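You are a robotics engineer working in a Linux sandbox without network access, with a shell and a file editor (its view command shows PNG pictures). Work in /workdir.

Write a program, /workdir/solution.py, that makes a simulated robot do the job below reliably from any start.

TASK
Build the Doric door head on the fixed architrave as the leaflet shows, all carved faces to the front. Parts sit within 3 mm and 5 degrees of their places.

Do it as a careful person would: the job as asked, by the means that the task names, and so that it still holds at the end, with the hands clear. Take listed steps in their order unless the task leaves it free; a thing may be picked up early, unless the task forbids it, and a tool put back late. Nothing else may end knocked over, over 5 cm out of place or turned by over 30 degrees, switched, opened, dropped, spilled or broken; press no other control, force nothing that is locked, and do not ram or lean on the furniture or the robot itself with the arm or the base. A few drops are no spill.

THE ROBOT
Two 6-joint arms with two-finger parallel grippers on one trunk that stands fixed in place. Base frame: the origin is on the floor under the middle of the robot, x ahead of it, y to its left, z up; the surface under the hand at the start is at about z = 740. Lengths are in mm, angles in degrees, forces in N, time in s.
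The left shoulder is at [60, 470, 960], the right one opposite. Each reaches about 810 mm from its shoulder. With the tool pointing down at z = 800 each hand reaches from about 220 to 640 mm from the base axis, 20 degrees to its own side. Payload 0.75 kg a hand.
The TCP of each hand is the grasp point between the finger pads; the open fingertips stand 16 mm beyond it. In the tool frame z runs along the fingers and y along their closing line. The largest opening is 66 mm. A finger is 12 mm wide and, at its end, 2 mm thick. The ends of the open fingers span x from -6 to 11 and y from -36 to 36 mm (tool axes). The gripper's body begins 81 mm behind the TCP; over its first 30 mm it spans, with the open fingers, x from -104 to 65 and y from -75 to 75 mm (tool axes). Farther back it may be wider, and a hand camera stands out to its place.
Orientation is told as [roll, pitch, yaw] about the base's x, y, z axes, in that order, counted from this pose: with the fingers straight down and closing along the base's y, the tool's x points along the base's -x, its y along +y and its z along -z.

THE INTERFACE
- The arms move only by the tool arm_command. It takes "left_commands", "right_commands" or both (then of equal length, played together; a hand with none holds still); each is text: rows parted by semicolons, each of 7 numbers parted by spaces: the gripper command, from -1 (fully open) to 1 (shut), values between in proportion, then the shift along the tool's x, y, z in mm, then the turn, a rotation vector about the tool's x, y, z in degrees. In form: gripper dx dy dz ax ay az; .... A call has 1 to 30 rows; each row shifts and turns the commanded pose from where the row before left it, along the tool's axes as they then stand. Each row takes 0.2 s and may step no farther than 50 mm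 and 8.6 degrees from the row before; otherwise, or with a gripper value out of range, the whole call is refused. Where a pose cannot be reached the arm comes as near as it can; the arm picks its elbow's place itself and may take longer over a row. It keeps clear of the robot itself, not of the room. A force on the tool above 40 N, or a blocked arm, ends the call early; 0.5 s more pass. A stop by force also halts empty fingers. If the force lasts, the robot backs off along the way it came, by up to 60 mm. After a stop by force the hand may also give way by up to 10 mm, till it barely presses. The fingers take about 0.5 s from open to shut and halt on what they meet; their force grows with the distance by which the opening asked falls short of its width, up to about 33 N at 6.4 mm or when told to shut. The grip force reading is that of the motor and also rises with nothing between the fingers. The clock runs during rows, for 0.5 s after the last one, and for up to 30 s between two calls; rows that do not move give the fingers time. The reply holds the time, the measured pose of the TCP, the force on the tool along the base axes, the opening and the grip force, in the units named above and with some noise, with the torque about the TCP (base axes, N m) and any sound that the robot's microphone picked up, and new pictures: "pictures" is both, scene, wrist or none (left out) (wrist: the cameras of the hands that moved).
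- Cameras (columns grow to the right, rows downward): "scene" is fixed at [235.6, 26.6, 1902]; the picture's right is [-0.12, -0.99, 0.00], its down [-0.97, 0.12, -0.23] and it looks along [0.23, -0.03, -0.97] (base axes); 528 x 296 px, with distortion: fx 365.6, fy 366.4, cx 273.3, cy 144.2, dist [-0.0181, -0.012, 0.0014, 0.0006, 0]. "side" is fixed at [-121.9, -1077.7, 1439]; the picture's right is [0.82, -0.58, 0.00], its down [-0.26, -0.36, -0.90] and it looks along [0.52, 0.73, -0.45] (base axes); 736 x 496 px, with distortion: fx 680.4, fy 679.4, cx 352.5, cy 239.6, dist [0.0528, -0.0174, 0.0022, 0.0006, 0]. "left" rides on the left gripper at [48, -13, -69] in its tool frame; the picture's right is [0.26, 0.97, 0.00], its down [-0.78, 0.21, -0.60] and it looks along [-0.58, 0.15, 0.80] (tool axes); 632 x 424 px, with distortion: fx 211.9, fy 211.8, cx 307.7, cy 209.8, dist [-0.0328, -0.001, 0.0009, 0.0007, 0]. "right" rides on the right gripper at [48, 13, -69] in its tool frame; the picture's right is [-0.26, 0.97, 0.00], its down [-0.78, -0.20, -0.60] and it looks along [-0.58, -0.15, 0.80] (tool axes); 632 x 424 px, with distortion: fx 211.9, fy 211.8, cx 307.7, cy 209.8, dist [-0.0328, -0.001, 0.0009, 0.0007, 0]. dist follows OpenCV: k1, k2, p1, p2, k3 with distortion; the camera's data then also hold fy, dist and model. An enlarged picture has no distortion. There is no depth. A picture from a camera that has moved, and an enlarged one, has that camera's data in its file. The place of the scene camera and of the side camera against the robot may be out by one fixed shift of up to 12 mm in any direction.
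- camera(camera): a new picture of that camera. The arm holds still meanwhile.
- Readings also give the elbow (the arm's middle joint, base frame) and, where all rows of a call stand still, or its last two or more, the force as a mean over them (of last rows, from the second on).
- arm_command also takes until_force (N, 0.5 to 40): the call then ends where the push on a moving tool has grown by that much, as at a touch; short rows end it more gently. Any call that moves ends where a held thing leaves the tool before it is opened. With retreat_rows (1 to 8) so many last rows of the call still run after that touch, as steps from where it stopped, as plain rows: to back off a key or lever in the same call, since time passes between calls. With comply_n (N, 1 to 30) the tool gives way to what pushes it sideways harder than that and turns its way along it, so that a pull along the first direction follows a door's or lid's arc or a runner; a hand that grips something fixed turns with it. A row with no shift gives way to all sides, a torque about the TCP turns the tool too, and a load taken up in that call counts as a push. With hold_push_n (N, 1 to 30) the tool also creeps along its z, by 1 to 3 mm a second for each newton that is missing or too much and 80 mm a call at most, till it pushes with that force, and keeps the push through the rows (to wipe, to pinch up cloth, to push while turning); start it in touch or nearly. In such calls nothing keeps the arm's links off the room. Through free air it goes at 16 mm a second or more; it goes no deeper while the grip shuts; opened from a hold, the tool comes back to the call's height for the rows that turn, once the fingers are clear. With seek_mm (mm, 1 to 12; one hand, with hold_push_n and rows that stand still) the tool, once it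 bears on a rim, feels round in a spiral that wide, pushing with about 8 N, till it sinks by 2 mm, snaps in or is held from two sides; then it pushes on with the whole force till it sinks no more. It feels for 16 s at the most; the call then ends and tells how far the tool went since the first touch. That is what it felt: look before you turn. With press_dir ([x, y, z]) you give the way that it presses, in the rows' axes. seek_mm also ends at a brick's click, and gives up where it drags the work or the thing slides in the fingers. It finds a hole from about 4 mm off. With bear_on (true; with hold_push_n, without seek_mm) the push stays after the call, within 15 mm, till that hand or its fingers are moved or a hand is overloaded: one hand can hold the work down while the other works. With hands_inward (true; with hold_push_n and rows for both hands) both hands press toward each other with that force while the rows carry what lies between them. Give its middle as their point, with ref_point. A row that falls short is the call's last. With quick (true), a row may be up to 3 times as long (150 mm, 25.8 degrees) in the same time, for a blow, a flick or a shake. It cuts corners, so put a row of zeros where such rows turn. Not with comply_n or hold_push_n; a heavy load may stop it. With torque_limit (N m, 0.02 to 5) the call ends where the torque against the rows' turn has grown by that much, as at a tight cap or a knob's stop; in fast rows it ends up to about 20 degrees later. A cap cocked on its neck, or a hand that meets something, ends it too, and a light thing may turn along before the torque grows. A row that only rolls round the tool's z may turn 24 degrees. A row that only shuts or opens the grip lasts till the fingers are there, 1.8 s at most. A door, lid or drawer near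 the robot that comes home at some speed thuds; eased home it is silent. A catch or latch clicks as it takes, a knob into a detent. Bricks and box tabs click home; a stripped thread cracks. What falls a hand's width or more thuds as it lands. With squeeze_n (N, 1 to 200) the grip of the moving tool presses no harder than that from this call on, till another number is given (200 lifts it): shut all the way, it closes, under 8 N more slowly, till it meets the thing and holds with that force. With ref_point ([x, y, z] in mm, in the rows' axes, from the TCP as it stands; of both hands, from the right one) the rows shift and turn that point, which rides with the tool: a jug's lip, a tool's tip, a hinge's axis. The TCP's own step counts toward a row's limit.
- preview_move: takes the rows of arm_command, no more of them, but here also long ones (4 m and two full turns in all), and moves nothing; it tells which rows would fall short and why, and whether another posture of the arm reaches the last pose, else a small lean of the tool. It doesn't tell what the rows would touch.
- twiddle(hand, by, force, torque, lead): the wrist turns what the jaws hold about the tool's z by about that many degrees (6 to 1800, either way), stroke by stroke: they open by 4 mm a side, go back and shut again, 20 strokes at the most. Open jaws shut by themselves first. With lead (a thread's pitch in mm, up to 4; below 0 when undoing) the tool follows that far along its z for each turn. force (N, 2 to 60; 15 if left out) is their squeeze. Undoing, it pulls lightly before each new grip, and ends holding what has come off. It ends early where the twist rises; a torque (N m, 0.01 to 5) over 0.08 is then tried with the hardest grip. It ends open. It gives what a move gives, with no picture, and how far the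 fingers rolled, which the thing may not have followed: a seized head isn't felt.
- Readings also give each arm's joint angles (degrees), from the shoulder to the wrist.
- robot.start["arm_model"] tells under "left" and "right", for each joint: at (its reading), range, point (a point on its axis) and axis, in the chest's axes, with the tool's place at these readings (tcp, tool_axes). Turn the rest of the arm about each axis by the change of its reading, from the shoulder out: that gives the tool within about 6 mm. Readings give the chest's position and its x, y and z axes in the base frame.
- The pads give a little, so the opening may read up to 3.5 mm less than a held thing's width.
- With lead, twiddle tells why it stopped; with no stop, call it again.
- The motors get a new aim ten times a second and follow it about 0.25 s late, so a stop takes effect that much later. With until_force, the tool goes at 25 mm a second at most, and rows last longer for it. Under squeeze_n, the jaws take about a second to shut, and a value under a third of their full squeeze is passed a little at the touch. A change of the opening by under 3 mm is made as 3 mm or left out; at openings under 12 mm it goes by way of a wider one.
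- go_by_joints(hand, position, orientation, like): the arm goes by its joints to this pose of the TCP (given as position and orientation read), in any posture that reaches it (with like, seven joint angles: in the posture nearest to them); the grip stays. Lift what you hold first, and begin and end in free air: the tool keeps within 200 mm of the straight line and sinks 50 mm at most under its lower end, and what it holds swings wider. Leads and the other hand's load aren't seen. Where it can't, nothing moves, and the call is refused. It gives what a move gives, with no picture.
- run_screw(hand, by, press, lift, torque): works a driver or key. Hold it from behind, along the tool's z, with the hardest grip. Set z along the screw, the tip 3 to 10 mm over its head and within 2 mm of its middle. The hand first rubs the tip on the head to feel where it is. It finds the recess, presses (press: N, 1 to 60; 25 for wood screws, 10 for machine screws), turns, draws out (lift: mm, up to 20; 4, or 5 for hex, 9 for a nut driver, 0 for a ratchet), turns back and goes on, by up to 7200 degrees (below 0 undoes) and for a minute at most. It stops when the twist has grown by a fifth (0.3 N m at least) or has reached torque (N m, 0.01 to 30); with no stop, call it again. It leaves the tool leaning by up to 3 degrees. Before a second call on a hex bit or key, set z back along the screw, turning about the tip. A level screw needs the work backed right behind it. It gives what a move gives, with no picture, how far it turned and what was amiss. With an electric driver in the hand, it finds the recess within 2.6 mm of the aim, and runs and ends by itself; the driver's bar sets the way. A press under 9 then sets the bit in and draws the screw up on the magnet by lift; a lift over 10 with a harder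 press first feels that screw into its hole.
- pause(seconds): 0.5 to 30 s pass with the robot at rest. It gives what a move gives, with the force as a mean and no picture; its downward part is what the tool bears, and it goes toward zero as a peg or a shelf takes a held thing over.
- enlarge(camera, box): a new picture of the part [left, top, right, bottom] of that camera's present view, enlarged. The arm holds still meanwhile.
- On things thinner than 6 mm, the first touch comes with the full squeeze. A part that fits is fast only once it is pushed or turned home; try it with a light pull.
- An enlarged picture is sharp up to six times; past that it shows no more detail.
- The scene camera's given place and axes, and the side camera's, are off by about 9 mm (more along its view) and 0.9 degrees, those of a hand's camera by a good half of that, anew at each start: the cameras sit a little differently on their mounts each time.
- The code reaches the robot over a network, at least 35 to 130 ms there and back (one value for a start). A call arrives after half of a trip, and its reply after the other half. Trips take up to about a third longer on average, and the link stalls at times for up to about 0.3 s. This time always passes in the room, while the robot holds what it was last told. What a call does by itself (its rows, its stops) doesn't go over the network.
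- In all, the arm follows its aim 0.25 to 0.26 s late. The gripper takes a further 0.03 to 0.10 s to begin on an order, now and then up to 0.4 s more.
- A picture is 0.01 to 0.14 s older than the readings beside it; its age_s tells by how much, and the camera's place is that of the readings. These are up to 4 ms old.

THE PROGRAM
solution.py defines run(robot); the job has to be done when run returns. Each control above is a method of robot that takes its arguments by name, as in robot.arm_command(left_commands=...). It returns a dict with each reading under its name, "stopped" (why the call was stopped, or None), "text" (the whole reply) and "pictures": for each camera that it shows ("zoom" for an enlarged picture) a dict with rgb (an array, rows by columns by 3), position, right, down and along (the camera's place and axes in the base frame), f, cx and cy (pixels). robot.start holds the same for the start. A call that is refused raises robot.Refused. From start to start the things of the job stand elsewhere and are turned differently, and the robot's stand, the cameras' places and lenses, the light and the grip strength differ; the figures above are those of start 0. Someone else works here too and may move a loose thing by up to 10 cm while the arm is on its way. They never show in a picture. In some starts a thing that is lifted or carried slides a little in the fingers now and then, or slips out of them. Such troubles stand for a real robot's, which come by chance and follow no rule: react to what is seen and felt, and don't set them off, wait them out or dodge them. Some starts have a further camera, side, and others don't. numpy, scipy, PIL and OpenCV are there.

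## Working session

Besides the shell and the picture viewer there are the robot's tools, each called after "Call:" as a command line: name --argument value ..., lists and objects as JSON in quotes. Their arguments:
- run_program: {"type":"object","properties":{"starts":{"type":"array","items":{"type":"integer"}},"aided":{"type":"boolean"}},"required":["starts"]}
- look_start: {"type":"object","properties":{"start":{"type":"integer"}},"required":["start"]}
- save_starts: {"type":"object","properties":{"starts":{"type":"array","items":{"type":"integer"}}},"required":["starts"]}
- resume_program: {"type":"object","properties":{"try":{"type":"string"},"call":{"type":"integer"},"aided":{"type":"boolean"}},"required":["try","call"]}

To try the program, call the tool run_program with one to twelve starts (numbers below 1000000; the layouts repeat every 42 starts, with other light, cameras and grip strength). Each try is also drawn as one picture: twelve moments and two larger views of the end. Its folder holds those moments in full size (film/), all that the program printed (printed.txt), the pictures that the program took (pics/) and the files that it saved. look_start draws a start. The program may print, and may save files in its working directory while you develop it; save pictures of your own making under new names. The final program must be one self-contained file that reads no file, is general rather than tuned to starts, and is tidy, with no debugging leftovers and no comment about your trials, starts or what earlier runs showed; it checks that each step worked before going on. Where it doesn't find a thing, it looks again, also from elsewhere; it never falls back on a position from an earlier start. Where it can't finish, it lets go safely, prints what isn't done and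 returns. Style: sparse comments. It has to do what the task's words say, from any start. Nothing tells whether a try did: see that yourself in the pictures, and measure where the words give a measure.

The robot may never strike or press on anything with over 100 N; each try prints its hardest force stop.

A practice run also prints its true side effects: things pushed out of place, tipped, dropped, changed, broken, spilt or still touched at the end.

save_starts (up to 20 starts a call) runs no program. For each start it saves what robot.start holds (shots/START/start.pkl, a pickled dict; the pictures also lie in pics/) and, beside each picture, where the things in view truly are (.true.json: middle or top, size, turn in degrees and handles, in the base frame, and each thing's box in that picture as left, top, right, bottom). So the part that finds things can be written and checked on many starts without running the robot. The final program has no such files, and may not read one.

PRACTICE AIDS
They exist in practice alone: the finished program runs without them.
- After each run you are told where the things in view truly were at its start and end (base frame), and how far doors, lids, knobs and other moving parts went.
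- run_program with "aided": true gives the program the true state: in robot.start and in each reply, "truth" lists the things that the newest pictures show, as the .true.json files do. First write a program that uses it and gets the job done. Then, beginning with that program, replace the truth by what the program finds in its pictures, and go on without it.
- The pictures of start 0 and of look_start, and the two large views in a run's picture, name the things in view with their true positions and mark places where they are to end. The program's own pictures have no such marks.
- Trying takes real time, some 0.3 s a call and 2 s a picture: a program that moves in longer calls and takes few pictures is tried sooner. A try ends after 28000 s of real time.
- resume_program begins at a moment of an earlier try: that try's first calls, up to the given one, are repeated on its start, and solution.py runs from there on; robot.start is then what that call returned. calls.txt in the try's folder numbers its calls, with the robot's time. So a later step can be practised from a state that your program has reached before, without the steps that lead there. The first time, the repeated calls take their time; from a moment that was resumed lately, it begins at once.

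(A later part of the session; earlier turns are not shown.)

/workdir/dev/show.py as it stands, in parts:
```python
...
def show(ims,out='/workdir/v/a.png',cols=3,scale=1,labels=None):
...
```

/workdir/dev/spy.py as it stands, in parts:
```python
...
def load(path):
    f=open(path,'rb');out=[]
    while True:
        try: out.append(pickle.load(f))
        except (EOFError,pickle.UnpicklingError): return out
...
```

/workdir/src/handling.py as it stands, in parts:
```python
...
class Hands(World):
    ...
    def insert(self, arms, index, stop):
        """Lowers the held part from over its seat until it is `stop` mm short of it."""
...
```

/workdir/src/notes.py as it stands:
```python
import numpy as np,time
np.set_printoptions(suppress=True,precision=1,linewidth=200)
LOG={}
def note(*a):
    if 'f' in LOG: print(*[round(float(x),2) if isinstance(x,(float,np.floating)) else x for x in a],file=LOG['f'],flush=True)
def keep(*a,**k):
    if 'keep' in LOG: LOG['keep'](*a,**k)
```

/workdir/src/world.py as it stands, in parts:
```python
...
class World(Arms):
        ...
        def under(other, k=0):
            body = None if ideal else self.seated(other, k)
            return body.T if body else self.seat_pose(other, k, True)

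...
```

```bash
cd /workdir; cat src/world.py src/handling.py src/job.py
```

```text
from planning import *


# ---------------------------------------------------------------- what stands where

COUNTS = dict(triglyph=4, panel=3, band=1, dentil=8, corona=1, crown=1)
ENTRY = dict(triglyph=12.0, panel=FRIEZE_H, band=12.0, dentil=BAND_H - SLOT_Z, corona=9.0, crown=9.0)
HALF_TURN = pose(rz(180))
TWO_FACED = ('triglyph', 'corona', 'crown')


class World(Arms):
    """The poses of all things, kept up to date from the scene camera and the hands' cameras."""

    def __init__(self, robot):
        super().__init__(robot)
        self.fix, self.frame, self.bodies = np.eye(4), None, []

    def parts(self, kind):
        return [b for b in self.bodies if b.kind == kind]

    def seated(self, kind, index=0):
        return next((b for b in self.parts(kind) if b.seat == index), None)

    def seat_pose(self, kind, index=0, ideal=False):
        def under(other, k=0):
            body = None if ideal else self.seated(other, k)
            return body.T if body else self.seat_pose(other, k, True)

        if kind == 'triglyph':
            return self.frame.T @ at(TENONS[index], 0, FRIEZE_Z)
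        if kind == 'panel':
            return self.frame.T @ at((TENONS[index] + TENONS[index + 1]) / 2, 0, FRIEZE_Z)
        if kind == 'band':
            return self.frame.T @ at(0, BAND_Y, FRIEZE_Z + FRIEZE_H)
        if kind == 'dentil':
            return under('band') @ at(SLOTS[index], -21.4, SLOT_Z)
        return under('band') @ at(0, CORONA_Y, BAND_H) if kind == 'corona' else under('corona') @ at(0, CROWN_Y, CORONA_H)

    def obstacles(self, arms, without=None):
        fixtures = [apply(self.both[0].base(), box(-200, 188, -700, 700, 0, 836))]
        for arm in self.both:
            (x, y, _), side = arm.chain.shoulder, arm.side
            fixtures.append(apply(arm.base(), box(x - 100, x + 100, y - 100, y + 100, 0, 1020)))
            if arm not in arms:
                fixtures.append(apply(arm.base(), box(x - 100, x + 85, 120 * side, y, 0, 1350)))
        return Obstacles([b for b in self.bodies if b is not without and all(b is not arm.held for arm in arms)], fixtures)

    def first_survey(self):
        pic = overhead(self.robot, self.fix)
        C = pic.given
        for again in (False, True):
            view = TopView(pic, C)
            found = [b for kind in TINTS for b in view.find(kind, COUNTS.get(kind, 1))]
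            parts = [b for b in found if b.kind != 'leaflet']
            if len(parts) < 5:
                raise Setback('the parts are not to be seen')
            fit = Fit([pic], C, (pic.given, spread((6, 6, 16), 0.7)), parts, {b: (b.T, 30 * LYING * (LYING > 1) + LYING) for b in parts},
                      sigmas=(6, 5, 4, 3, 2, 1.5, 1, 0.8)[4 * again:], most=150)
            C = fit.C
            note('scene', offset(C, pic.given, C[:3, 3]), fit.score)  #D
        self.fix, self.bodies = C @ inv(pic.given) @ self.fix, found
        for b in parts:
            b.T = laid(b.shape, rz(rotvec(fit.T[b][:3, :3])[2]), np.r_[apply(fit.T[b], b.shape.middle)[:2], TABLE_Z])
        for b in parts:
            if b.kind in TWO_FACED:
                self.face_robot(b)
                self.refit(b, [pic], C, [o for o in found if o is not b], spread((3, 3, 0.1), (0.1, 0.1, 3)))
        keep('survey', pic, C, found)  #D
        if not self.parts('architrave'):
            raise Setback('the architrave is not to be seen')
        self.frame = self.parts('architrave')[0]

    def face_robot(self, body):
        """Until pictures tell otherwise, a carved face is taken to look towards the robot."""
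        if body.T[:2, 1] @ body.T[:2, 3] < 0:
            body.T = body.T @ HALF_TURN
        body.facing = 4.0

    def refit(self, body, pics, C, others, cov, shifts=(), sigmas=(3, 2, 1.3, 0.8)):
        """Fits one body anew, also turned round if its faces can be mistaken; tells how well it then fits."""
        def fitted(T, starts):
            guesses = [body.moved(S) for S in starts]
            fits = [Fit(pics, C, None, [g], {g: (T, cov)}, others, sigmas) for g in guesses]
            return max(fits, key=lambda f: f.support)

        fit = fitted(body.T, [body.T] + [nudge(body.T, d, body.middle) for d in shifts])
        T = fit.bodies[0].T
        if body.kind in TWO_FACED and body.facing < 30 and fit.score > 0.15:
            other = fitted(T @ HALF_TURN, [T @ HALF_TURN])
            body.facing += fit.support - other.support
            note('   facing', body.kind, fit.support, other.support, body.facing)  #D
            if body.facing < 0:
                fit, body.facing = other, -body.facing
        note('  refit', body.kind, fit.score, int(sum(fit.count.values())), offset(fit.bodies[0].T, body.T, body.middle))  #D
        if fit.score > 0.2:
            body.T = fit.bodies[0].T
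        return fit

    def look(self, arm, focus=None, skip=None):
        """Corrects the arm's calibration by the things that its camera sees; `focus` points get an enlarged picture."""
        pics = [Picture(self.robot.camera(camera=arm.name)['pictures'][arm.name])]
        wide = pics[0]
        arm.q = arm.chain.joints(wide.given @ inv(arm.lens))
        C, doubt, _ = arm.expect(arm.q)
        if focus is not None:
            uv = np.clip(wide.project(apply(inv(C), focus)), 0, wide.size)
            size = np.round(wide.size * max(((np.ptp(uv, axis=0) + 30) / wide.size).max(), 0.3))
            corner = np.clip(np.round((uv.min(0) + uv.max(0) - size) / 2), 0, wide.size - size)
            if size[0] < 0.8 * wide.size[0]:
                pics.append(Picture(self.robot.enlarge(camera=arm.name, box=np.r_[corner, corner + size].astype(int).tolist())['pictures']['zoom']))
        if arm.held:
            arm.held.T = arm.tool() @ arm.hold
        marks = [b for b in self.bodies if b.kind != 'leaflet' and b is not skip and all(b is not a.held for a in self.both)]
        others = [b for b in self.bodies if b not in marks] + [f for a in self.both for f in fingers(a.tool(), a.gap)]
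        priors = {b: (b.T, spread((0.9, 0.9, 0.1), (0.2, 0.2, 1.0))) if b.seat is None else
                  (self.seat_pose(b.kind, b.seat, True), spread((0.3, 0.3, 0.15), 0.3 if b.kind not in END_GRASPS else (0.05, 0.2, 0.08)))
                  for b in marks if b is not self.frame}
        d = np.sqrt(np.diag(doubt))
        blur = wide.f[0] * np.hypot(d[:3].max() / 250, d[3:].max() * RAD)
        starts = [C]
        if blur > 2.5:
            starts += rough_poses(wide, C, marks, others, 2.2 * blur + 6, d[3:].max() * vec(-1.6, -0.8, 0, 0.8, 1.6), d[:3].max() * vec(-1.2, 0, 1.2))
        sigmas = (5, 4, 3, 2.2, 1.5, 1) if blur > 2.5 else (2.5, 1.6, 1.0, 0.8)
        fit = max((Fit([wide], start, (C, doubt), marks, priors, others, sigmas, 150) for start in starts), key=lambda f: f.support)
        if len(pics) > 1 or blur > 2.5:
            fit = Fit(pics, fit.C, (C, doubt), marks, priors, others, (2, 1.4, 1.0, 0.8), 300)
        good = fit.score > 0.25 and fit.support > 5
        note('  look', arm.name[0], 'blur', blur, 'score', fit.score, int(sum(fit.count.values())), offset(fit.C, C, C[:3, 3]),
             [b.kind[0] + '%.0f' % (100 * fit.scores[b]) for b in marks if fit.count[b] > 30 and fit.scores[b] < 0.25])  #D
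        if good:
            arm.learn(arm.q, fit.C, fit.cov[:6, :6])
            for b in marks:
                if b.seat is not None and fit.count[b] > 100:
                    b.T = fit.T[b]
        self.sight = pics, arm.tool() @ arm.mount()
        self.view_fit = fit
        keep('look', pics, self.sight[1], self.bodies, arm)  #D
        return good

    def inspect(self, body, cov, shifts=()):
        """Fits a body to the pictures of the last look."""
        others = [b for b in self.bodies if b is not body] + [f for a in self.both for f in fingers(a.tool(), a.gap)]
        pics, C = self.sight
        fit = self.refit(body, pics[:1], C, others, cov, shifts)
        if len(pics) > 1 and fit.score > 0.2:
            fit = self.refit(body, pics, C, others, cov, (), (2, 1.4, 1.0, 0.8))
        keep('inspect', pics, C, [body], others)  #D
        return fit.score > 0.2
from world import *


# ---------------------------------------------------------------- moving, picking and placing

class Hands(World):
    def travel(self, arm, goal, level=False, team=()):
        for other in self.both:
            if other is not arm and other not in team and not other.parked:
                self.park(other)
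        self.take_aim(arm)
        points = hand_points(max(arm.gap, arm.opening))
        if arm.held:
            shape = arm.held.shape
            points = np.vstack([points, apply(arm.hold, shape.P[::len(shape.P) // 250])])
        obstacles, end = self.obstacles([arm, *team]), arm.joints(goal)
        via = np.r_[-40 * arm.side, 5, 90, 0, 70, (arm.q[5] + end[5]) / 2]
        for stations in ([arm.q, end], [arm.q, via, end]):
            legs = [route(arm, a, b, obstacles, points, level) for a, b in zip(stations, stations[1:])]
            if all(legs):
                arm.parked = False
                return self.follow({arm: sum(legs, [])}, 2)
        raise Setback('there is no way for the %s hand' % arm.name)

    def park(self, arm):
        self.travel(arm, arm.tool(vec(-90 * arm.side, -20, 135, 0, 65, 0)), team=self.both)
        arm.parked = True

    def rise(self, arms, by):
        n = int(by / 10) + 1
        self.follow({arm: [arm.joints(lifted(arm, arm.tool(), by * (i + 1) / n)) for i in range(n)] for arm in arms}, 2)

    def calibrate(self, arm):
        """Looks at the architrave from the postures that are still the least certain."""
        marks = apply(self.frame.T, self.frame.shape.P[::100])
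        lens = Picture(self.robot.start['pictures'][arm.name])
        views = []
        for (x, y), (lean, tilt), roll in product(((440, 230), (520, 150), (400, 80), (470, 330)),
                                                  ((0, 5), (0, 40), (-45, 35), (45, 35)), range(0, 360, 40)):
            heading = np.arctan2(y * arm.side - arm.chain.shoulder[1], x - arm.chain.shoulder[0]) / RAD
            T = pose(rz(heading + lean) @ ry(-tilt) @ rz(roll - lean) @ DOWN, (x, y * arm.side, 915))
            q, Q = arm.joints(T), apply(inv(T @ arm.lens), marks)
            in_view = (lens.inside(lens.project(Q), 40) & (Q[:, 2] > 50)).mean()
            if arm.chain.allows(q, -12) and apply(T, PALM)[:, 2].min() > 880 and in_view > 0.45:
                views.append(q)
        good = 0
        for _ in range(12):
            doubts = [np.linalg.slogdet(arm.expect(q)[1])[1] for q in views]
            q = views.pop(int(np.argmax(doubts) if good else np.argmin([norm(v[3:] - (0, 70, 0)) for v in views])))
            self.travel(arm, arm.tool(q))
            good += self.look(arm)
            if good == 6:
                return note('calib', arm.x[:18])  #R return
        raise Setback('the %s hand cannot find its bearings' % arm.name)

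    def overlap(self, body, tool):
        """How far the fingers reach below the top of a body."""
        near = apply(body.T, body.shape.P[::7])
        near = near[norm(near - tool[:3, 3]) < 70]
        return near[:, 2].max(initial=TABLE_Z) - apply(tool, FINGER)[:, 2].min()

    def pick(self, body, grasps, chosen):
        arms = list(chosen)
        note('PICK', body.kind, body.middle, [(a.name[0], grasps.width[g], apply(grasps.T[g], PAD), (body.T @ grasps.T[g])[:3, 2]) for a, g in chosen.items()])  #D
        for arm, g in chosen.items():
            goal = body.T @ grasps.T[g]
            arm.opening = grasps.opening[g]
            self.travel(arm, lifted(arm, goal, max(self.overlap(body, goal) + 20, 40)), team=arms)
            self.look(arm, skip=body)
            before, upright = body.T, body.T[2, 2] > 0.99 and body.T[2, 3] < TABLE_Z + 3
            if not self.inspect(body, spread((4, 4, 0.5), (0.4, 0.4, 4)) if upright else spread(4, 6)):
                raise Setback('the %s is not where it was' % body.kind)
            if apart(before, body.T)[1] > 12:
                return False
        goals = {arm: body.T @ grasps.T[g] for arm, g in chosen.items()}
        play = min(grasps.opening[g] - grasps.width[g] for g in chosen.values()) / 2
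        if play < 4.5:
            above = {arm: raised(T, self.overlap(body, T) + 5) for arm, T in goals.items()}
            self.glide(above)
            self.settle(above, 0.3 * play, 3, 0.8)
        self.glide(goals, 8)
        self.settle(goals, min(0.25 * play, 1.2), 1.5, 0.8, tries=3)
        tools = {arm: arm.tool() for arm in arms}
        self.grip({arm: 0 for arm in arms})
        note('  gaps', [a.gap for a in arms])  #D
        if any(not -5 < arm.gap - grasps.width[g] < 4 for arm, g in chosen.items()):
            self.grip({arm: grasps.opening[g] for arm, g in chosen.items()})
            raise Setback('the %s was missed' % body.kind)
        for arm, g in chosen.items():
            miss = inv(tools[arm]) @ goals[arm]
            arm.held, arm.release = body, grasps.opening[g]
            arm.hold = pose(ry(rotvec(miss[:3, :3])[1]), miss[:3, 3] * (1, 0, 1)) @ inv(grasps.T[g])
        body.seat = None
        self.rise(arms, 30)
        return True

    def check_hold(self, arm, focus=None):
        """Looks, and measures anew how the part sits in the fingers."""
        self.look(arm, focus)
        body, R = arm.held, np.kron(np.eye(2), arm.tool()[:3, :3])
        cov = R @ spread((2.5, 0.7, 2.5), (1.5, 5, 1.5)) @ R.T
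        shifts = [R @ vec(x, 0, z, 0, turn, 0) for x, z, turn in product((-5, 0, 5), (-3, 3), (-9, 0, 9))]
        if not (self.inspect(body, cov) or self.inspect(body, 4 * cov, shifts)):
            raise Setback('the %s is not seen in the hand' % body.kind)
        arm.hold = inv(arm.tool()) @ body.T

    def let_go(self, arms):
        body = arms[0].held
        for arm in arms:
            arm.held, arm.bias, arm.heading = None, np.zeros(6), np.zeros(6)
            arm.aim_before = arm.aim
        self.send({arm: [arm.q + arm.sag(arm.q)] for arm in arms}, 0)
        self.grip({arm: arm.release for arm in arms})
        self.rise(arms, max(self.overlap(body, arm.tool()) for arm in arms) + 12)

    def put_down(self, arm, T):
        body = arm.held
        note('PUT', body.kind, T[:3, 3], rotvec(T[:3, :3]))  #D
        self.travel(arm, lifted(arm, T @ inv(arm.hold), 25), level=True)
        self.check_hold(arm)
        self.glide({arm: raised(T, 6) @ inv(arm.hold)})
        self.glide({arm: raised(T, -3) @ inv(arm.hold)}, 3)
        T = laid(body.shape, T[:3, :3], np.r_[body.middle[:2], TABLE_Z])
        self.let_go([arm])
        body.T = T
        self.look(arm, skip=body)
        if not self.inspect(body, spread((4, 4, 0.5), (0.4, 0.4, 4))):
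            raise Setback('the %s did not stay where it was put' % body.kind)

    def insert(self, arms, index, stop):
        """Lowers the held part from over its seat until it is `stop` mm short of it."""
        body = arms[0].held
        entry = ENTRY[body.kind]
        # each hand steers the point of the underside that is nearest to it
        spots = {arm: vec(np.clip(apply(inv(arm.hold), PAD)[0], -150, 150) * (len(arms) > 1), 0, 0) for arm in arms}

        def goals(height):
            return {arm: raised(self.seat_pose(body.kind, index), height) @ inv(arm.hold) for arm in arms}

        def points():
            return {arm: apply(arm.hold, spots[arm]) for arm in arms}

        def errors():
            return {arm: offset(T, arm.tool(), apply(arm.tool(), points()[arm])) for arm, T in goals(0).items()}

        def measure():
            for arm in arms:
                P = body.shape.P[(body.shape.P[:, 2] < 23) & (np.abs(body.shape.P[:, 0] - spots[arm][0]) < 80)]
                self.check_hold(arm, np.vstack([apply(T, P) for T in (body.T, raised(self.seat_pose(body.kind, index), entry - 12))]))

        def feel():
            for push in (None, 1, 1, 1.5, 1.5, 1.5, 0):
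                paths = {}
                for arm, e in errors().items():
                    note('   feel', arm.name[0], e + (0, 0, entry, 0, 0, 0))  #D
                    if -e[2] > entry - 2.5:
                        e[:3] = *(e[:2] * (1 if push is None else 1.5)), e[2] + entry - 4 if push is None else -push
                        about = apply(arm.tool(), points()[arm])
                        paths[arm] = list(np.linspace(arm.q, arm.q + arm.correction(e, about, 1 / vec(0.2, 0.2, 0.6, 0.5, 0.5, 0.5)), 3)[1:])
                if not paths or push == 0:
                    return not paths
                self.follow(paths)

        note('INSERT', body.kind, index, stop)  #D
        measure()
        for attempt in range(4):
            self.glide(goals(entry + 5), 6)
            self.settle(goals(entry + 5), 1.0, 2.5, 0.6, points(), 2)
            measure()
            self.settle(goals(entry + 4), 0.5, 2, 0.5, points(), 4)
            if feel():
                break
            for arm in arms:
                arm.bias = np.zeros(6)
        else:
            raise Setback('the %s does not go in' % body.kind)
        for extra in (3, 5, 8):
            self.glide(goals(stop - extra * (stop == 0)), 5, learn=0)
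            note('   down', list(errors().values()))  #D
            if all(-e[2] < stop + (3 if stop else 1.2) for e in errors().values()):
                break
        self.let_go(arms)
        body.seat, body.T = index, self.seat_pose(body.kind, index)
        for arm in arms:
            self.look(arm, skip=body)
            self.inspect(body, spread(2, 2))
from handling import *
from scipy.optimize import linear_sum_assignment


# ---------------------------------------------------------------- the job

class Job(Hands):
    REGRASP = 7.0

    def costs_at(self, body, T, obstacles, lift=40, among=(True, True)):
        room = obstacles.plus([body.moved(T)])
        return np.array([GRASPS[body.kind].costs(arm, T, room, lift, some) for arm, some in zip(self.both, among)])

    def seat_costs(self, body, index):
        """Per arm and grasp: the cost of seating a part, and how far short of the seat it must be let go."""
        stops = vec(0, 12, 22, 32, 42) if body.kind == 'panel' else vec(0)
        seat, obstacles = self.seat_pose(body.kind, index), self.obstacles(self.both, body)
        costs = np.array([self.costs_at(body, raised(seat, stop), obstacles, ENTRY[body.kind] + 12 - stop) + stop / 25 for stop in stops])
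        return costs.min(0), stops[costs.argmin(0)]

    def stands(self, body, rests, obstacles):
        """Poses in which a part could be put down on a free spot of the table."""
        for R, x, y, yaw in product(rests, (275, 350, 430), (-260, -130, 0, 130, 260), range(0, 360, 30)):
            T = laid(body.shape, rz(yaw) @ R, vec(x, y, TABLE_Z))
            if obstacles.clearance(apply(T, body.shape.P[::40])) > 22:
                yield T

    def detour(self, body, start, finish):
        """The cheapest first grasp and stand from which the part can be seated after one or two regrasps."""
        obstacles = self.obstacles(self.both, body)
        poses, costs = [], []
        for rests in (RESTS[:1], RESTS[1:]):
            more = list(self.stands(body, rests, obstacles))
            poses, costs = poses + more, costs + [self.costs_at(body, T, obstacles) for T in more]
            table, onward = np.array(costs), finish
            for _ in range(2):
                by_stand = table + (table + onward).min((1, 2), keepdims=True) + self.REGRASP
                onward = by_stand.min(0)
                if np.isfinite((start + onward).min()):
                    side, g = np.unravel_index((start + onward).argmin(), start.shape)
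                    return (start + onward).min(), side, g, poses[by_stand[:, side, g].argmin()]
        return np.inf, None, None, None

    def advance(self, kind):
        """Seats one more part of a kind, or brings it nearer to that."""
        loose = [b for b in self.parts(kind) if b.seat is None]
        seats = [i for i in range(COUNTS[kind]) if not self.seated(kind, i)]
        starts = [self.costs_at(b, b.T, self.obstacles(self.both, b)) for b in loose]
        ends = [self.seat_costs(loose[0], i) for i in seats]
        direct = np.array([[(start + end).min() for end, _ in ends] for start in starts])
        ease_of = np.array([start.min() for start in starts])
        staged = np.minimum(ease_of, 50)[:, None] + [min(end.min(), 50) for end, _ in ends] + self.REGRASP + 5
        pairs = zip(*linear_sum_assignment(np.minimum(direct, staged)))
        i, j = min(pairs, key=lambda p: min(direct[p], staged[p]) - ends[p[1]][0].min())
        body, (end, stops), stand = loose[i], ends[j], None
        side, g = np.unravel_index((starts[i] + end).argmin(), end.shape)
        if direct[i, j] > staged[i, j] - 3:
            cost, *choice = self.detour(body, starts[i], end)
            if cost < direct[i, j]:
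                side, g, stand = choice
            elif np.isinf(direct[i, j]):
                raise Setback('no grasp is found for a %s' % kind)
        note('PLAN', kind, seats[j], direct[i, j], staged[i, j], starts[i][side, g], end[side, g], stand is not None)  #D
        arm = self.both[side]
        if not self.pick(body, GRASPS[kind], {arm: g}):
            return
        self.check_hold(arm)
        if stand is not None:
            return self.put_down(arm, stand)
        self.travel(arm, lifted(arm, raised(self.seat_pose(kind, seats[j]), ENTRY[kind] + 12) @ inv(arm.hold), 6), level=True)
        self.insert([arm], seats[j], stops[side, g])
```

```bash
cd /workdir; cat dev/harness.py dev/spy.py dev/draw.py dev/show.py dev/ba.py dev/dims.py
```

```text
import sys,os,time,traceback;sys.path.insert(0,'/workdir/dev')
from spy import *
import notes
from job import *
from draw import overlay
def start(robot,spy=True):
    r=Spy(robot) if spy else robot;notes.LOG['f']=open('log.txt','w');n=[0];f=open('seen.pkl','wb')
    def keep(tag,pics,C,bodies,extra=None):
        if tag=='survey': cv2.imwrite('survey%d.jpg'%r.n,overlay(pics,C,bodies)[...,::-1]);return
        d=dict(tag=tag,n=r.n,k=len(pics),C=C,bodies=[(b.kind,b.T.copy(),b.seat) for b in bodies])
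        if tag=='look': d.update(arm=extra.name,tool=extra.tool(),gap=extra.gap,q=extra.q,x=extra.x,held=bodies.index(extra.held) if extra.held else None);notes.note('   #',r.n)
        pickle.dump(d,f);f.flush()
    notes.LOG['keep']=keep
    return r
def save(J,r,base=0):
    J.robot=None;s=J.__dict__.pop('sight',None);J.__dict__.pop('view_fit',None);pickle.dump(J,open('state%d.pkl'%(r.n+base),'wb'));J.robot=r;J.sight=s;note('SAVED',r.n+base,'t',r.t,'real',r.real,'cpu',time.process_time())
def restore(path,r):
    J=pickle.load(open(path,'rb'));J.robot=r
    for b in J.bodies: b.shape=SHAPES[b.kind]
    return J
import sys,pickle,time;sys.path.insert(0,'/workdir/src');sys.path.insert(0,'/workdir/dev')
import numpy as np
np.set_printoptions(suppress=True,precision=2,linewidth=200)
class Spy:
    "records every call and reply"
    def __init__(s,robot,name='calls.pkl'):
        s.r=robot;s.start=robot.start;s.Refused=robot.Refused;s.f=open(name,'wb');s.n=0;s.t=0;s.real=0;pickle.dump(('start',{},robot.start),s.f)
    def __getattr__(s,k):
        def call(**a):
            t=time.time();r=getattr(s.r,k)(**a);s.real+=time.time()-t;s.n+=1;s.t=r.get('t',s.t);s.last=r;pickle.dump((k,a,r),s.f);s.f.flush();return r
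        return call
def load(path):
    f=open(path,'rb');out=[]
    while True:
        try: out.append(pickle.load(f))
        except (EOFError,pickle.UnpicklingError): return out
class Replay:
    class Refused(Exception): pass
    def __init__(s,path): s.L=load(path);s.start=s.L[0][2];s.n=0;s.t=0;s.real=0
    def seek(s,k):
        while s.L[s.n+1][0]!=k: s.n+=1
    def __getattr__(s,k):
        def call(**a):
            s.n+=1;assert s.L[s.n][0]==k,(s.n,k,s.L[s.n][0]);return s.L[s.n][2]
        return call
import sys;sys.path.insert(0,'/workdir/src')
from vision import *
def overlay(pic,C,bodies,others=(),scale=1,col=(255,0,255),im=None):
    im=cv2.resize(pic.rgb,None,fx=scale,fy=scale,interpolation=cv2.INTER_CUBIC) if im is None else im
    if not bodies: return im
    o=Outline(pic,C,bodies,others,2.0,4000)
    for u,v in (o.uv+.5)*scale-.5: im[int(round(v)),int(round(u))]=col
    return im
import sys,pickle,numpy as np,cv2
from PIL import Image
def show(ims,out='/workdir/v/a.png',cols=3,scale=1,labels=None):
    w=max(i.shape[1] for i in ims);h=max(i.shape[0] for i in ims);rows=(len(ims)+cols-1)//cols
    M=np.zeros((h*rows,w*cols,3),np.uint8)
    for k,i in enumerate(ims):
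        i=np.ascontiguousarray(i).copy()
        if labels: cv2.putText(i,str(labels[k]),(5,18),0,0.55,(255,255,0),2)
        M[(k//cols)*h:(k//cols)*h+i.shape[0],(k%cols)*w:(k%cols)*w+i.shape[1]]=i
    if scale!=1: M=cv2.resize(M,None,fx=scale,fy=scale,interpolation=cv2.INTER_CUBIC if scale>1 else cv2.INTER_AREA)
    Image.fromarray(M).save(out)
if __name__=='__main__':
    L=pickle.load(open(sys.argv[1],'rb'));idx=eval(sys.argv[2])
    show([L[i]['pic']['rgb'] for i in idx],sys.argv[3],int(sys.argv[4]),float(sys.argv[5]),[f"{i} {L[i]['tag']}" for i in idx])
import sys,time,pickle,json,glob;sys.path.insert(0,'/workdir/dev')
from dims import *;from show import show
from PIL import Image
np.set_printoptions(suppress=True,precision=2,linewidth=200)
def load_pics(d):
    out=[]
    for f in sorted(glob.glob(d+'/pics/*.json')):
        if 'true' in f: continue
        p=json.load(open(f));p['rgb']=np.array(Image.open(f[:-5]+'.png').convert('RGB'));p['name']=f;out.append(p)
    return out
def truth_bodies(S,i=0):
    th=json.load(open(f'/workdir/shots/{i}/pics/000_side.true.json'))['things'];B=[]
    for x in th:
        k=x['name'].split()[-1];T=pose(rz(x['yaw']),x['centre']);T=T@pose(None,-S[k].middle);T[2,3]=740;B.append(Body(k,S[k],T))
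    return B
def finger_shape(s):
    v=[(x,s*y,z) for x,y,z in [(11,-1,18),(-5,-1,18),(11,4,18),(-5,4,18),(22,20,-32),(-26,20,-32),(22,3,-32),(-26,3,-32)]]
    w=[(x,s*y,z) for x,y,z in [(20,20,-30),(-26,20,-30),(20,3,-30),(-26,3,-30)]]+[(x,s*y,z) for x in(31,-30) for y in(4,29) for z in(-40,-56)]
    return Shape([(np.array(v,float),ROBOT),(np.array(w,float),ROBOT),(box(-20,22,min(s*4,s*29),max(s*4,s*29),-75,-50),ROBOT)],False)
FS={s:finger_shape(s) for s in(-1,1)}
def fingers(T,g): return [Body('f',FS[s],T@pose(None,[0,s*g/2,0])) for s in(-1,1)]
from rig import Rig
class _R: start=pickle.load(open('/workdir/shots/0/start.pkl','rb'))
CAM=Rig(_R).cam
def bundle(G,Bs,D,fixed,sigmas,cshift=0.0,verbose=True):
    "G: list of [cam,pics,C]; Bs: list of [kind,T,prior T,prior W]"
    names=[k for k in D if k not in fixed];D0=dict(D)
    nc,nb=len(G),len(Bs);n=6*nc+6*nb+len(names)
    for sigma in sigmas:
        S=shapes(D);B=[Body(b[0],S[b[0]],b[1]) for b in Bs]
        dC={}
        for k,f in MAKE.items():
            for i,nm in enumerate(names):
                d=(np.vstack([v for v,_ in f(N({**D,nm:D[nm]+.01}))])-S[k].corners)/.01
                if np.abs(d).max()>1e-6: dC[k,i]=d
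        H=np.zeros((n,n));g=np.zeros(n);sc=[]
        for ci,(cam,pics,C) in enumerate(G):
            oth=fingers(C@inv(CAM[cam]),70)+fingers(C@inv(CAM[cam]),62) if cam in CAM else []
            for p in pics:
                o=Outline(p,C,B,oth,3.,900)
                if len(o.who)==0: continue
                o.place(C,[b.T for b in B]);mmpx=o.Q[:,2]/p.f[0]
                s=max(sigma/np.median(mmpx),.7);s=min(s,6);o.search(int(2.5*s+2));d,w=o.match(s);sc.append(o.fit.mean())
                w=w/s**2/4*np.where(mmpx>.6,.1,1)
                pull,X=o.pull()@C[:3,:3].T,apply(C,o.Q);J=np.zeros((len(d),n))
                J[:,6*ci:6*ci+6]=-np.c_[pull,np.cross(X-C[:3,3],pull)*RAD]
                for k in np.unique(o.who):
                    m=o.who==k;b=B[k];J[m,6*nc+6*k:6*nc+6*k+6]=np.c_[pull[m],np.cross(X[m]-b.T[:3,3],pull[m])*RAD]
                    e=b.shape.edge[o.index[m]];pl=pull[m]@b.T[:3,:3]
                    for (kk,i),dd in dC.items():
                        if kk==b.kind: J[m,6*nc+6*nb+i]=(pl*(dd[e[:,0].astype(int)]*(1-e[:,9:10])+dd[e[:,1].astype(int)]*e[:,9:10])).sum(1)
                H+=J.T@(J*w[:,None]);g+=J.T@(w*d)
            H[6*ci:6*ci+6,6*ci:6*ci+6]+=weights(3,1)
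        for k,b in enumerate(Bs):
            a=6*nc+6*k;H[a:a+6,a:a+6]+=b[3];g[a:a+6]-=b[3]@offset(b[1],b[2],b[1][:3,3])
        for i,nm in enumerate(names): H[6*nc+6*nb+i,6*nc+6*nb+i]+=1/1.5**2
        d=np.linalg.solve(H,g)*1.3;sd=np.sqrt(np.diag(np.linalg.inv(H)))
        for ci in range(nc): G[ci][2]=nudge(G[ci][2],d[6*ci:6*ci+6],G[ci][2][:3,3])
        for k,b in enumerate(Bs): b[1]=nudge(b[1],d[6*nc+6*k:6*nc+6*k+6],b[1][:3,3])
        for i,nm in enumerate(names):
            D[nm]+=d[6*nc+6*nb+i]
            if nm in('ten_c','pc','dc','pinc','ac','a3c','cc'): D[nm]=max(D[nm],.2)
    print('score %.3f'%np.mean(sc),' '.join('%s=%.2f(%.2f)'%(nm,D[nm],sd[6*nc+6*nb+i]) for i,nm in enumerate(names)))
from vis import *
D=dict(
tw=26,tf=-19,tb=20,tc=-20,th=66,tcap=57,gw=4,gd=7,gy=0,ten_l=12,ten_w=6,ten_h=12,ten_c=1.5,ten_y=0,gl=8.67,glw=4,gld=3.5,
pw=30,pf=-13,pb=13,ph=65.5,pt=37,ptw=3.5,pc=.8,pr=23,pri=19,prh=5,prz=33,
dw=14,dd=17,dh=22.5,dn=5.5,dt=8.5,dl=11,dc=.8,
bl=205,bf=-21,bb=21,bh=36,sp=50,sn=6,st=9,sl=11.5,sz=13,pinx=145,piny=3,pinr=4,pinh=9,pinc=1.3,
al=215,af=-42,ab=42,ah=14,ac=1.,a2l=194,a2f=-20,a2b=20,a3l=198,a3f=-24,a3b=24,a3z=44,a3h=50,a3c=1.,pitch=112,ten_ay=0,reg_w=26,reg_z=40,reg_f=-23,
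cl=212,cf=-28,cb=28,ch=16,cc=1.,cpx=130,cpy=0,
kl=225,kf=-29,kb=29,kh=22,e0=17,e2=14,e3=8.5,e4=3.5,e5=.6)
class N:
    def __init__(s,d): s.__dict__.update(d)
def tenon(p,x,y,z,m): return (box(x-p.ten_l,x+p.ten_l,y-p.ten_w,y+p.ten_w,z,z+p.ten_h,p.ten_c),m)
def pin(p,x,y,z): return (prism(circle(x,y,p.pinr),z,z+p.pinh,p.pinc),TAN)
def triglyph(p):
    w=p.tw;y=p.tf+p.gld;a=p.gy-p.gw;b=p.gy+p.gw
    v=[box(-w,w,b,p.tb,0,p.th),box(-w+p.gd,w-p.gd,a,b,0,p.th),box(-w,w,y,a,0,p.th),box(-w,w,p.tc,y,p.tcap,p.th)]
    for x0,x1 in((-w,-p.gl),(-p.gl,p.gl),(p.gl,w)): v.append(prism([(x0,y),(x0+p.glw,p.tf),(x1-p.glw,p.tf),(x1,y)],0,p.tcap))
    return [(i,BRICK) for i in v]+[tenon(p,0,p.ten_y,p.th,BRICK)]
def panel(p):
    ring=np.vstack([np.insert(circle(0,p.prz,r,20),1,y,1) for r,y in((p.pr,p.pf),(p.pri+2,p.pf-p.prh))])
    return [(box(-p.pw,p.pw,p.pf,p.pb,0,p.ph,p.pc,p.pc),CREAM),(box(p.pw-1,p.pt,-p.ptw,p.ptw,0,p.ph,p.pc,p.pc),CREAM),(box(-p.pt,1-p.pw,-p.ptw,p.ptw,0,p.ph,p.pc,p.pc),CREAM),(ring,CREAM)]
def dentil(p):
    return [(box(-p.dw,p.dw,-p.dd,0,0,p.dh,p.dc,p.dc),WALNUT),(prism([(-p.dn+.3,-1),(p.dn-.3,-1),(p.dt,p.dl),(-p.dt,p.dl)],0,p.dh,p.dc,p.dc),WALNUT)]
def band(p):
    y=p.bf+p.sl;v=[box(-p.bl,p.bl,y,p.bb,0,p.bh),box(-p.bl,p.bl,p.bf,y,0,p.sz)]
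    for i in range(9):
        a,b=(i-4.5)*p.sp,(i-3.5)*p.sp
        L=[(-p.bl,y),(-p.bl,p.bf)] if i==0 else [(a+p.st,y),(a+p.sn,p.bf)]
        R=[(p.bl,p.bf),(p.bl,y)] if i==8 else [(b-p.sn,p.bf),(b-p.st,y)]
        v.append(prism(L+R,p.sz,p.bh))
    return [(i,CREAM) for i in v]+[pin(p,s*p.pinx,p.piny,p.bh) for s in(-1,1)]
def architrave(p):
    v=[(box(-p.al,p.al,p.af,p.ab,0,p.ah,p.ac),TAN),(box(-p.a2l,p.a2l,p.a2f,p.a2b,p.ah,p.a3z),CREAM),(box(-p.a3l,p.a3l,p.a3f,p.a3b,p.a3z,p.a3h,p.a3c),CREAM)]
    for i in range(4):
        x=(i-1.5)*p.pitch;v+=[tenon(p,x,p.ten_ay,p.a3h,TAN),(box(x-p.reg_w,x+p.reg_w,p.reg_f,p.a2f,p.reg_z,p.a3z),CREAM)]
    return v
def corona(p): return [(box(-p.cl,p.cl,p.cf,p.cb,0,p.ch,p.cc,p.cc),CREAM)]+[pin(p,s*p.cpx,p.cpy,p.ch) for s in(-1,1)]
def crown(p):
    zs=[0,4,8,12,16,20,p.kh];es=[p.e0,p.e0-.3,p.e2,p.e3,p.e4,p.e5,0]
    ring=[np.array([(x,y,z) for x in(-p.kl+e,p.kl-e) for y in(p.kf+e,p.kb)]) for z,e in zip(zs,es)]
    return [(np.vstack(ring[:2]),BRICK),(np.vstack(ring[1:3]),BRICK),(np.vstack(ring[2:]),BRICK)]
MAKE=dict(triglyph=triglyph,panel=panel,dentil=dentil,band=band,architrave=architrave,corona=corona,crown=crown)
def shapes(d): return {k:Shape(f(N(d))) for k,f in MAKE.items()}
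def draw(pic,C,bodies,others=(),scale=1,col=(0,255,255),img=None,spacing=2.):
    im=cv2.resize(pic.rgb,None,fx=scale,fy=scale,interpolation=cv2.INTER_CUBIC) if img is None else img
    o=Outline(pic,C,bodies,others,spacing,3000)
    if len(o.who)==0: return im
    o.place(C,[b.T for b in bodies]);o.search(4);o.match(1.0)
    for (u,v),f in zip((o.uv+.5)*scale-.5,o.fit): im[int(round(v)),int(round(u))]=(0,0,255) if f>.2 else (255,0,255)
    return im
```

View /workdir/start0/pics/000_scene.png

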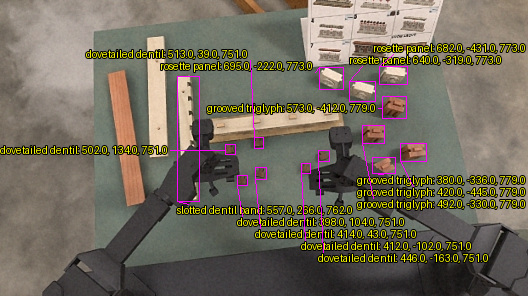

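```bash
cd /workdir; cat > /tmp/a.py <<'E'
import sys;sys.path.insert(0,'/workdir/dev')
from harness import *
from show import show
U=pickle.load(open('runs/016_start0/under.pkl','rb'))
print([(u['kind'],len(u['pics'])) for u in U])
ims=[p['rgb'] for u in U for p in u['pics']]
show(ims[:16],cols=4,scale=0.7,labels=list(range(16)))
E
python /tmp/a.py; tail -30 runs/016_start0/log.txt; ls runs/016_start0 runs/016_start0/film
```

```text
[('band', 6), ('band', 4), ('band', 3), ('band', 6)]
PICK corona [713.6 359.6 753. ] [('l', np.int64(58), array([-30. ,   0. ,  13.5]), array([ 0.3, -0. , -0.9]))]
  look l blur 1.28 score 0.54 257 [-0.3  0.8 -0.  -0.1  0.   0. ] []
   # 45
  refit corona 0.64 296 [-0.4  0.4  0.5  0.   0.1 -0. ]
   settle l [ 0.6 -1.2 -0.3 -0.   0.1  0.5]
   settle l [ 1.5 -0.8  3.2  0.2 -0.3  0.2]
   settle l [-2.5  0.6 -2.1  0.6  0.4  0.1]
   settle l [-1.6 -0.5 -1.1 -0.1 -0.2  0.1]
   settle l [ 0.1 -1.1  1.5 -0.1 -0.4 -0. ]
   settle l [ 0.8  0.5 -1.7 -0.2 -0.1  0.2]
   settle l [ 0.3  0.3  1.6 -0.3  0.2 -0.4]
   settle l [ 0.1  0.2 -0.4 -0.4 -0.  -0.2]
  gaps [58.0]
  look l blur 0.77 score 0.41 242 [-0.1  0.3 -0.2 -0.1  0.   0. ] []
   # 56
  refit corona 0.65 237 [-0.5 -0.1 -0.1 -0.7 -0.3  0.2]
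Traceback (most recent call last):
  File "solution.py", line 13, in run
    J.travel(L,pose(rz(-90),(400,40,1050))@inv(L.hold),level=True);J.check_hold(L)
    ~~~~~~~~^^^^^^^^^^^^^^^^^^^^^^^^^^^^^^^^^^^^^^^^^^^^^^^^^^^^^^
  File "/workdir/src/handling.py", line 22, in travel
    return self.follow({arm: sum(legs, [])}, 2)
           ~~~~~~~~~~~^^^^^^^^^^^^^^^^^^^^^^^^^
  File "/workdir/src/arms.py", line 158, in follow
    self.send({arm: arm.lead(path) for arm, path in paths.items()}, rest)
    ~~~~~~~~~^^^^^^^^^^^^^^^^^^^^^^^^^^^^^^^^^^^^^^^^^^^^^^^^^^^^^^^^^^^^
  File "/workdir/src/arms.py", line 155, in send
    raise Setback('a move was stopped: %s' % reply['stopped'])
arms.Setback: a move was stopped: stopped in row 11 (left hand): the held thing left the tool; the commanded pose is now the measured one

runs/016_start0:
calls.pkl
calls.txt
film
film.png
log.txt
pics
printed.txt
seen.pkl
solution.py
state50.pkl
state93.pkl
under.pkl

runs/016_start0/film:
00_0s.png
01_11s.png
02_41s.png
03_56s.png
04_71s.png
05_86s.png
06_115s.png
07_132s.png
08_151s.png
09_172s.png
10_192s.png
11_205s.png
```

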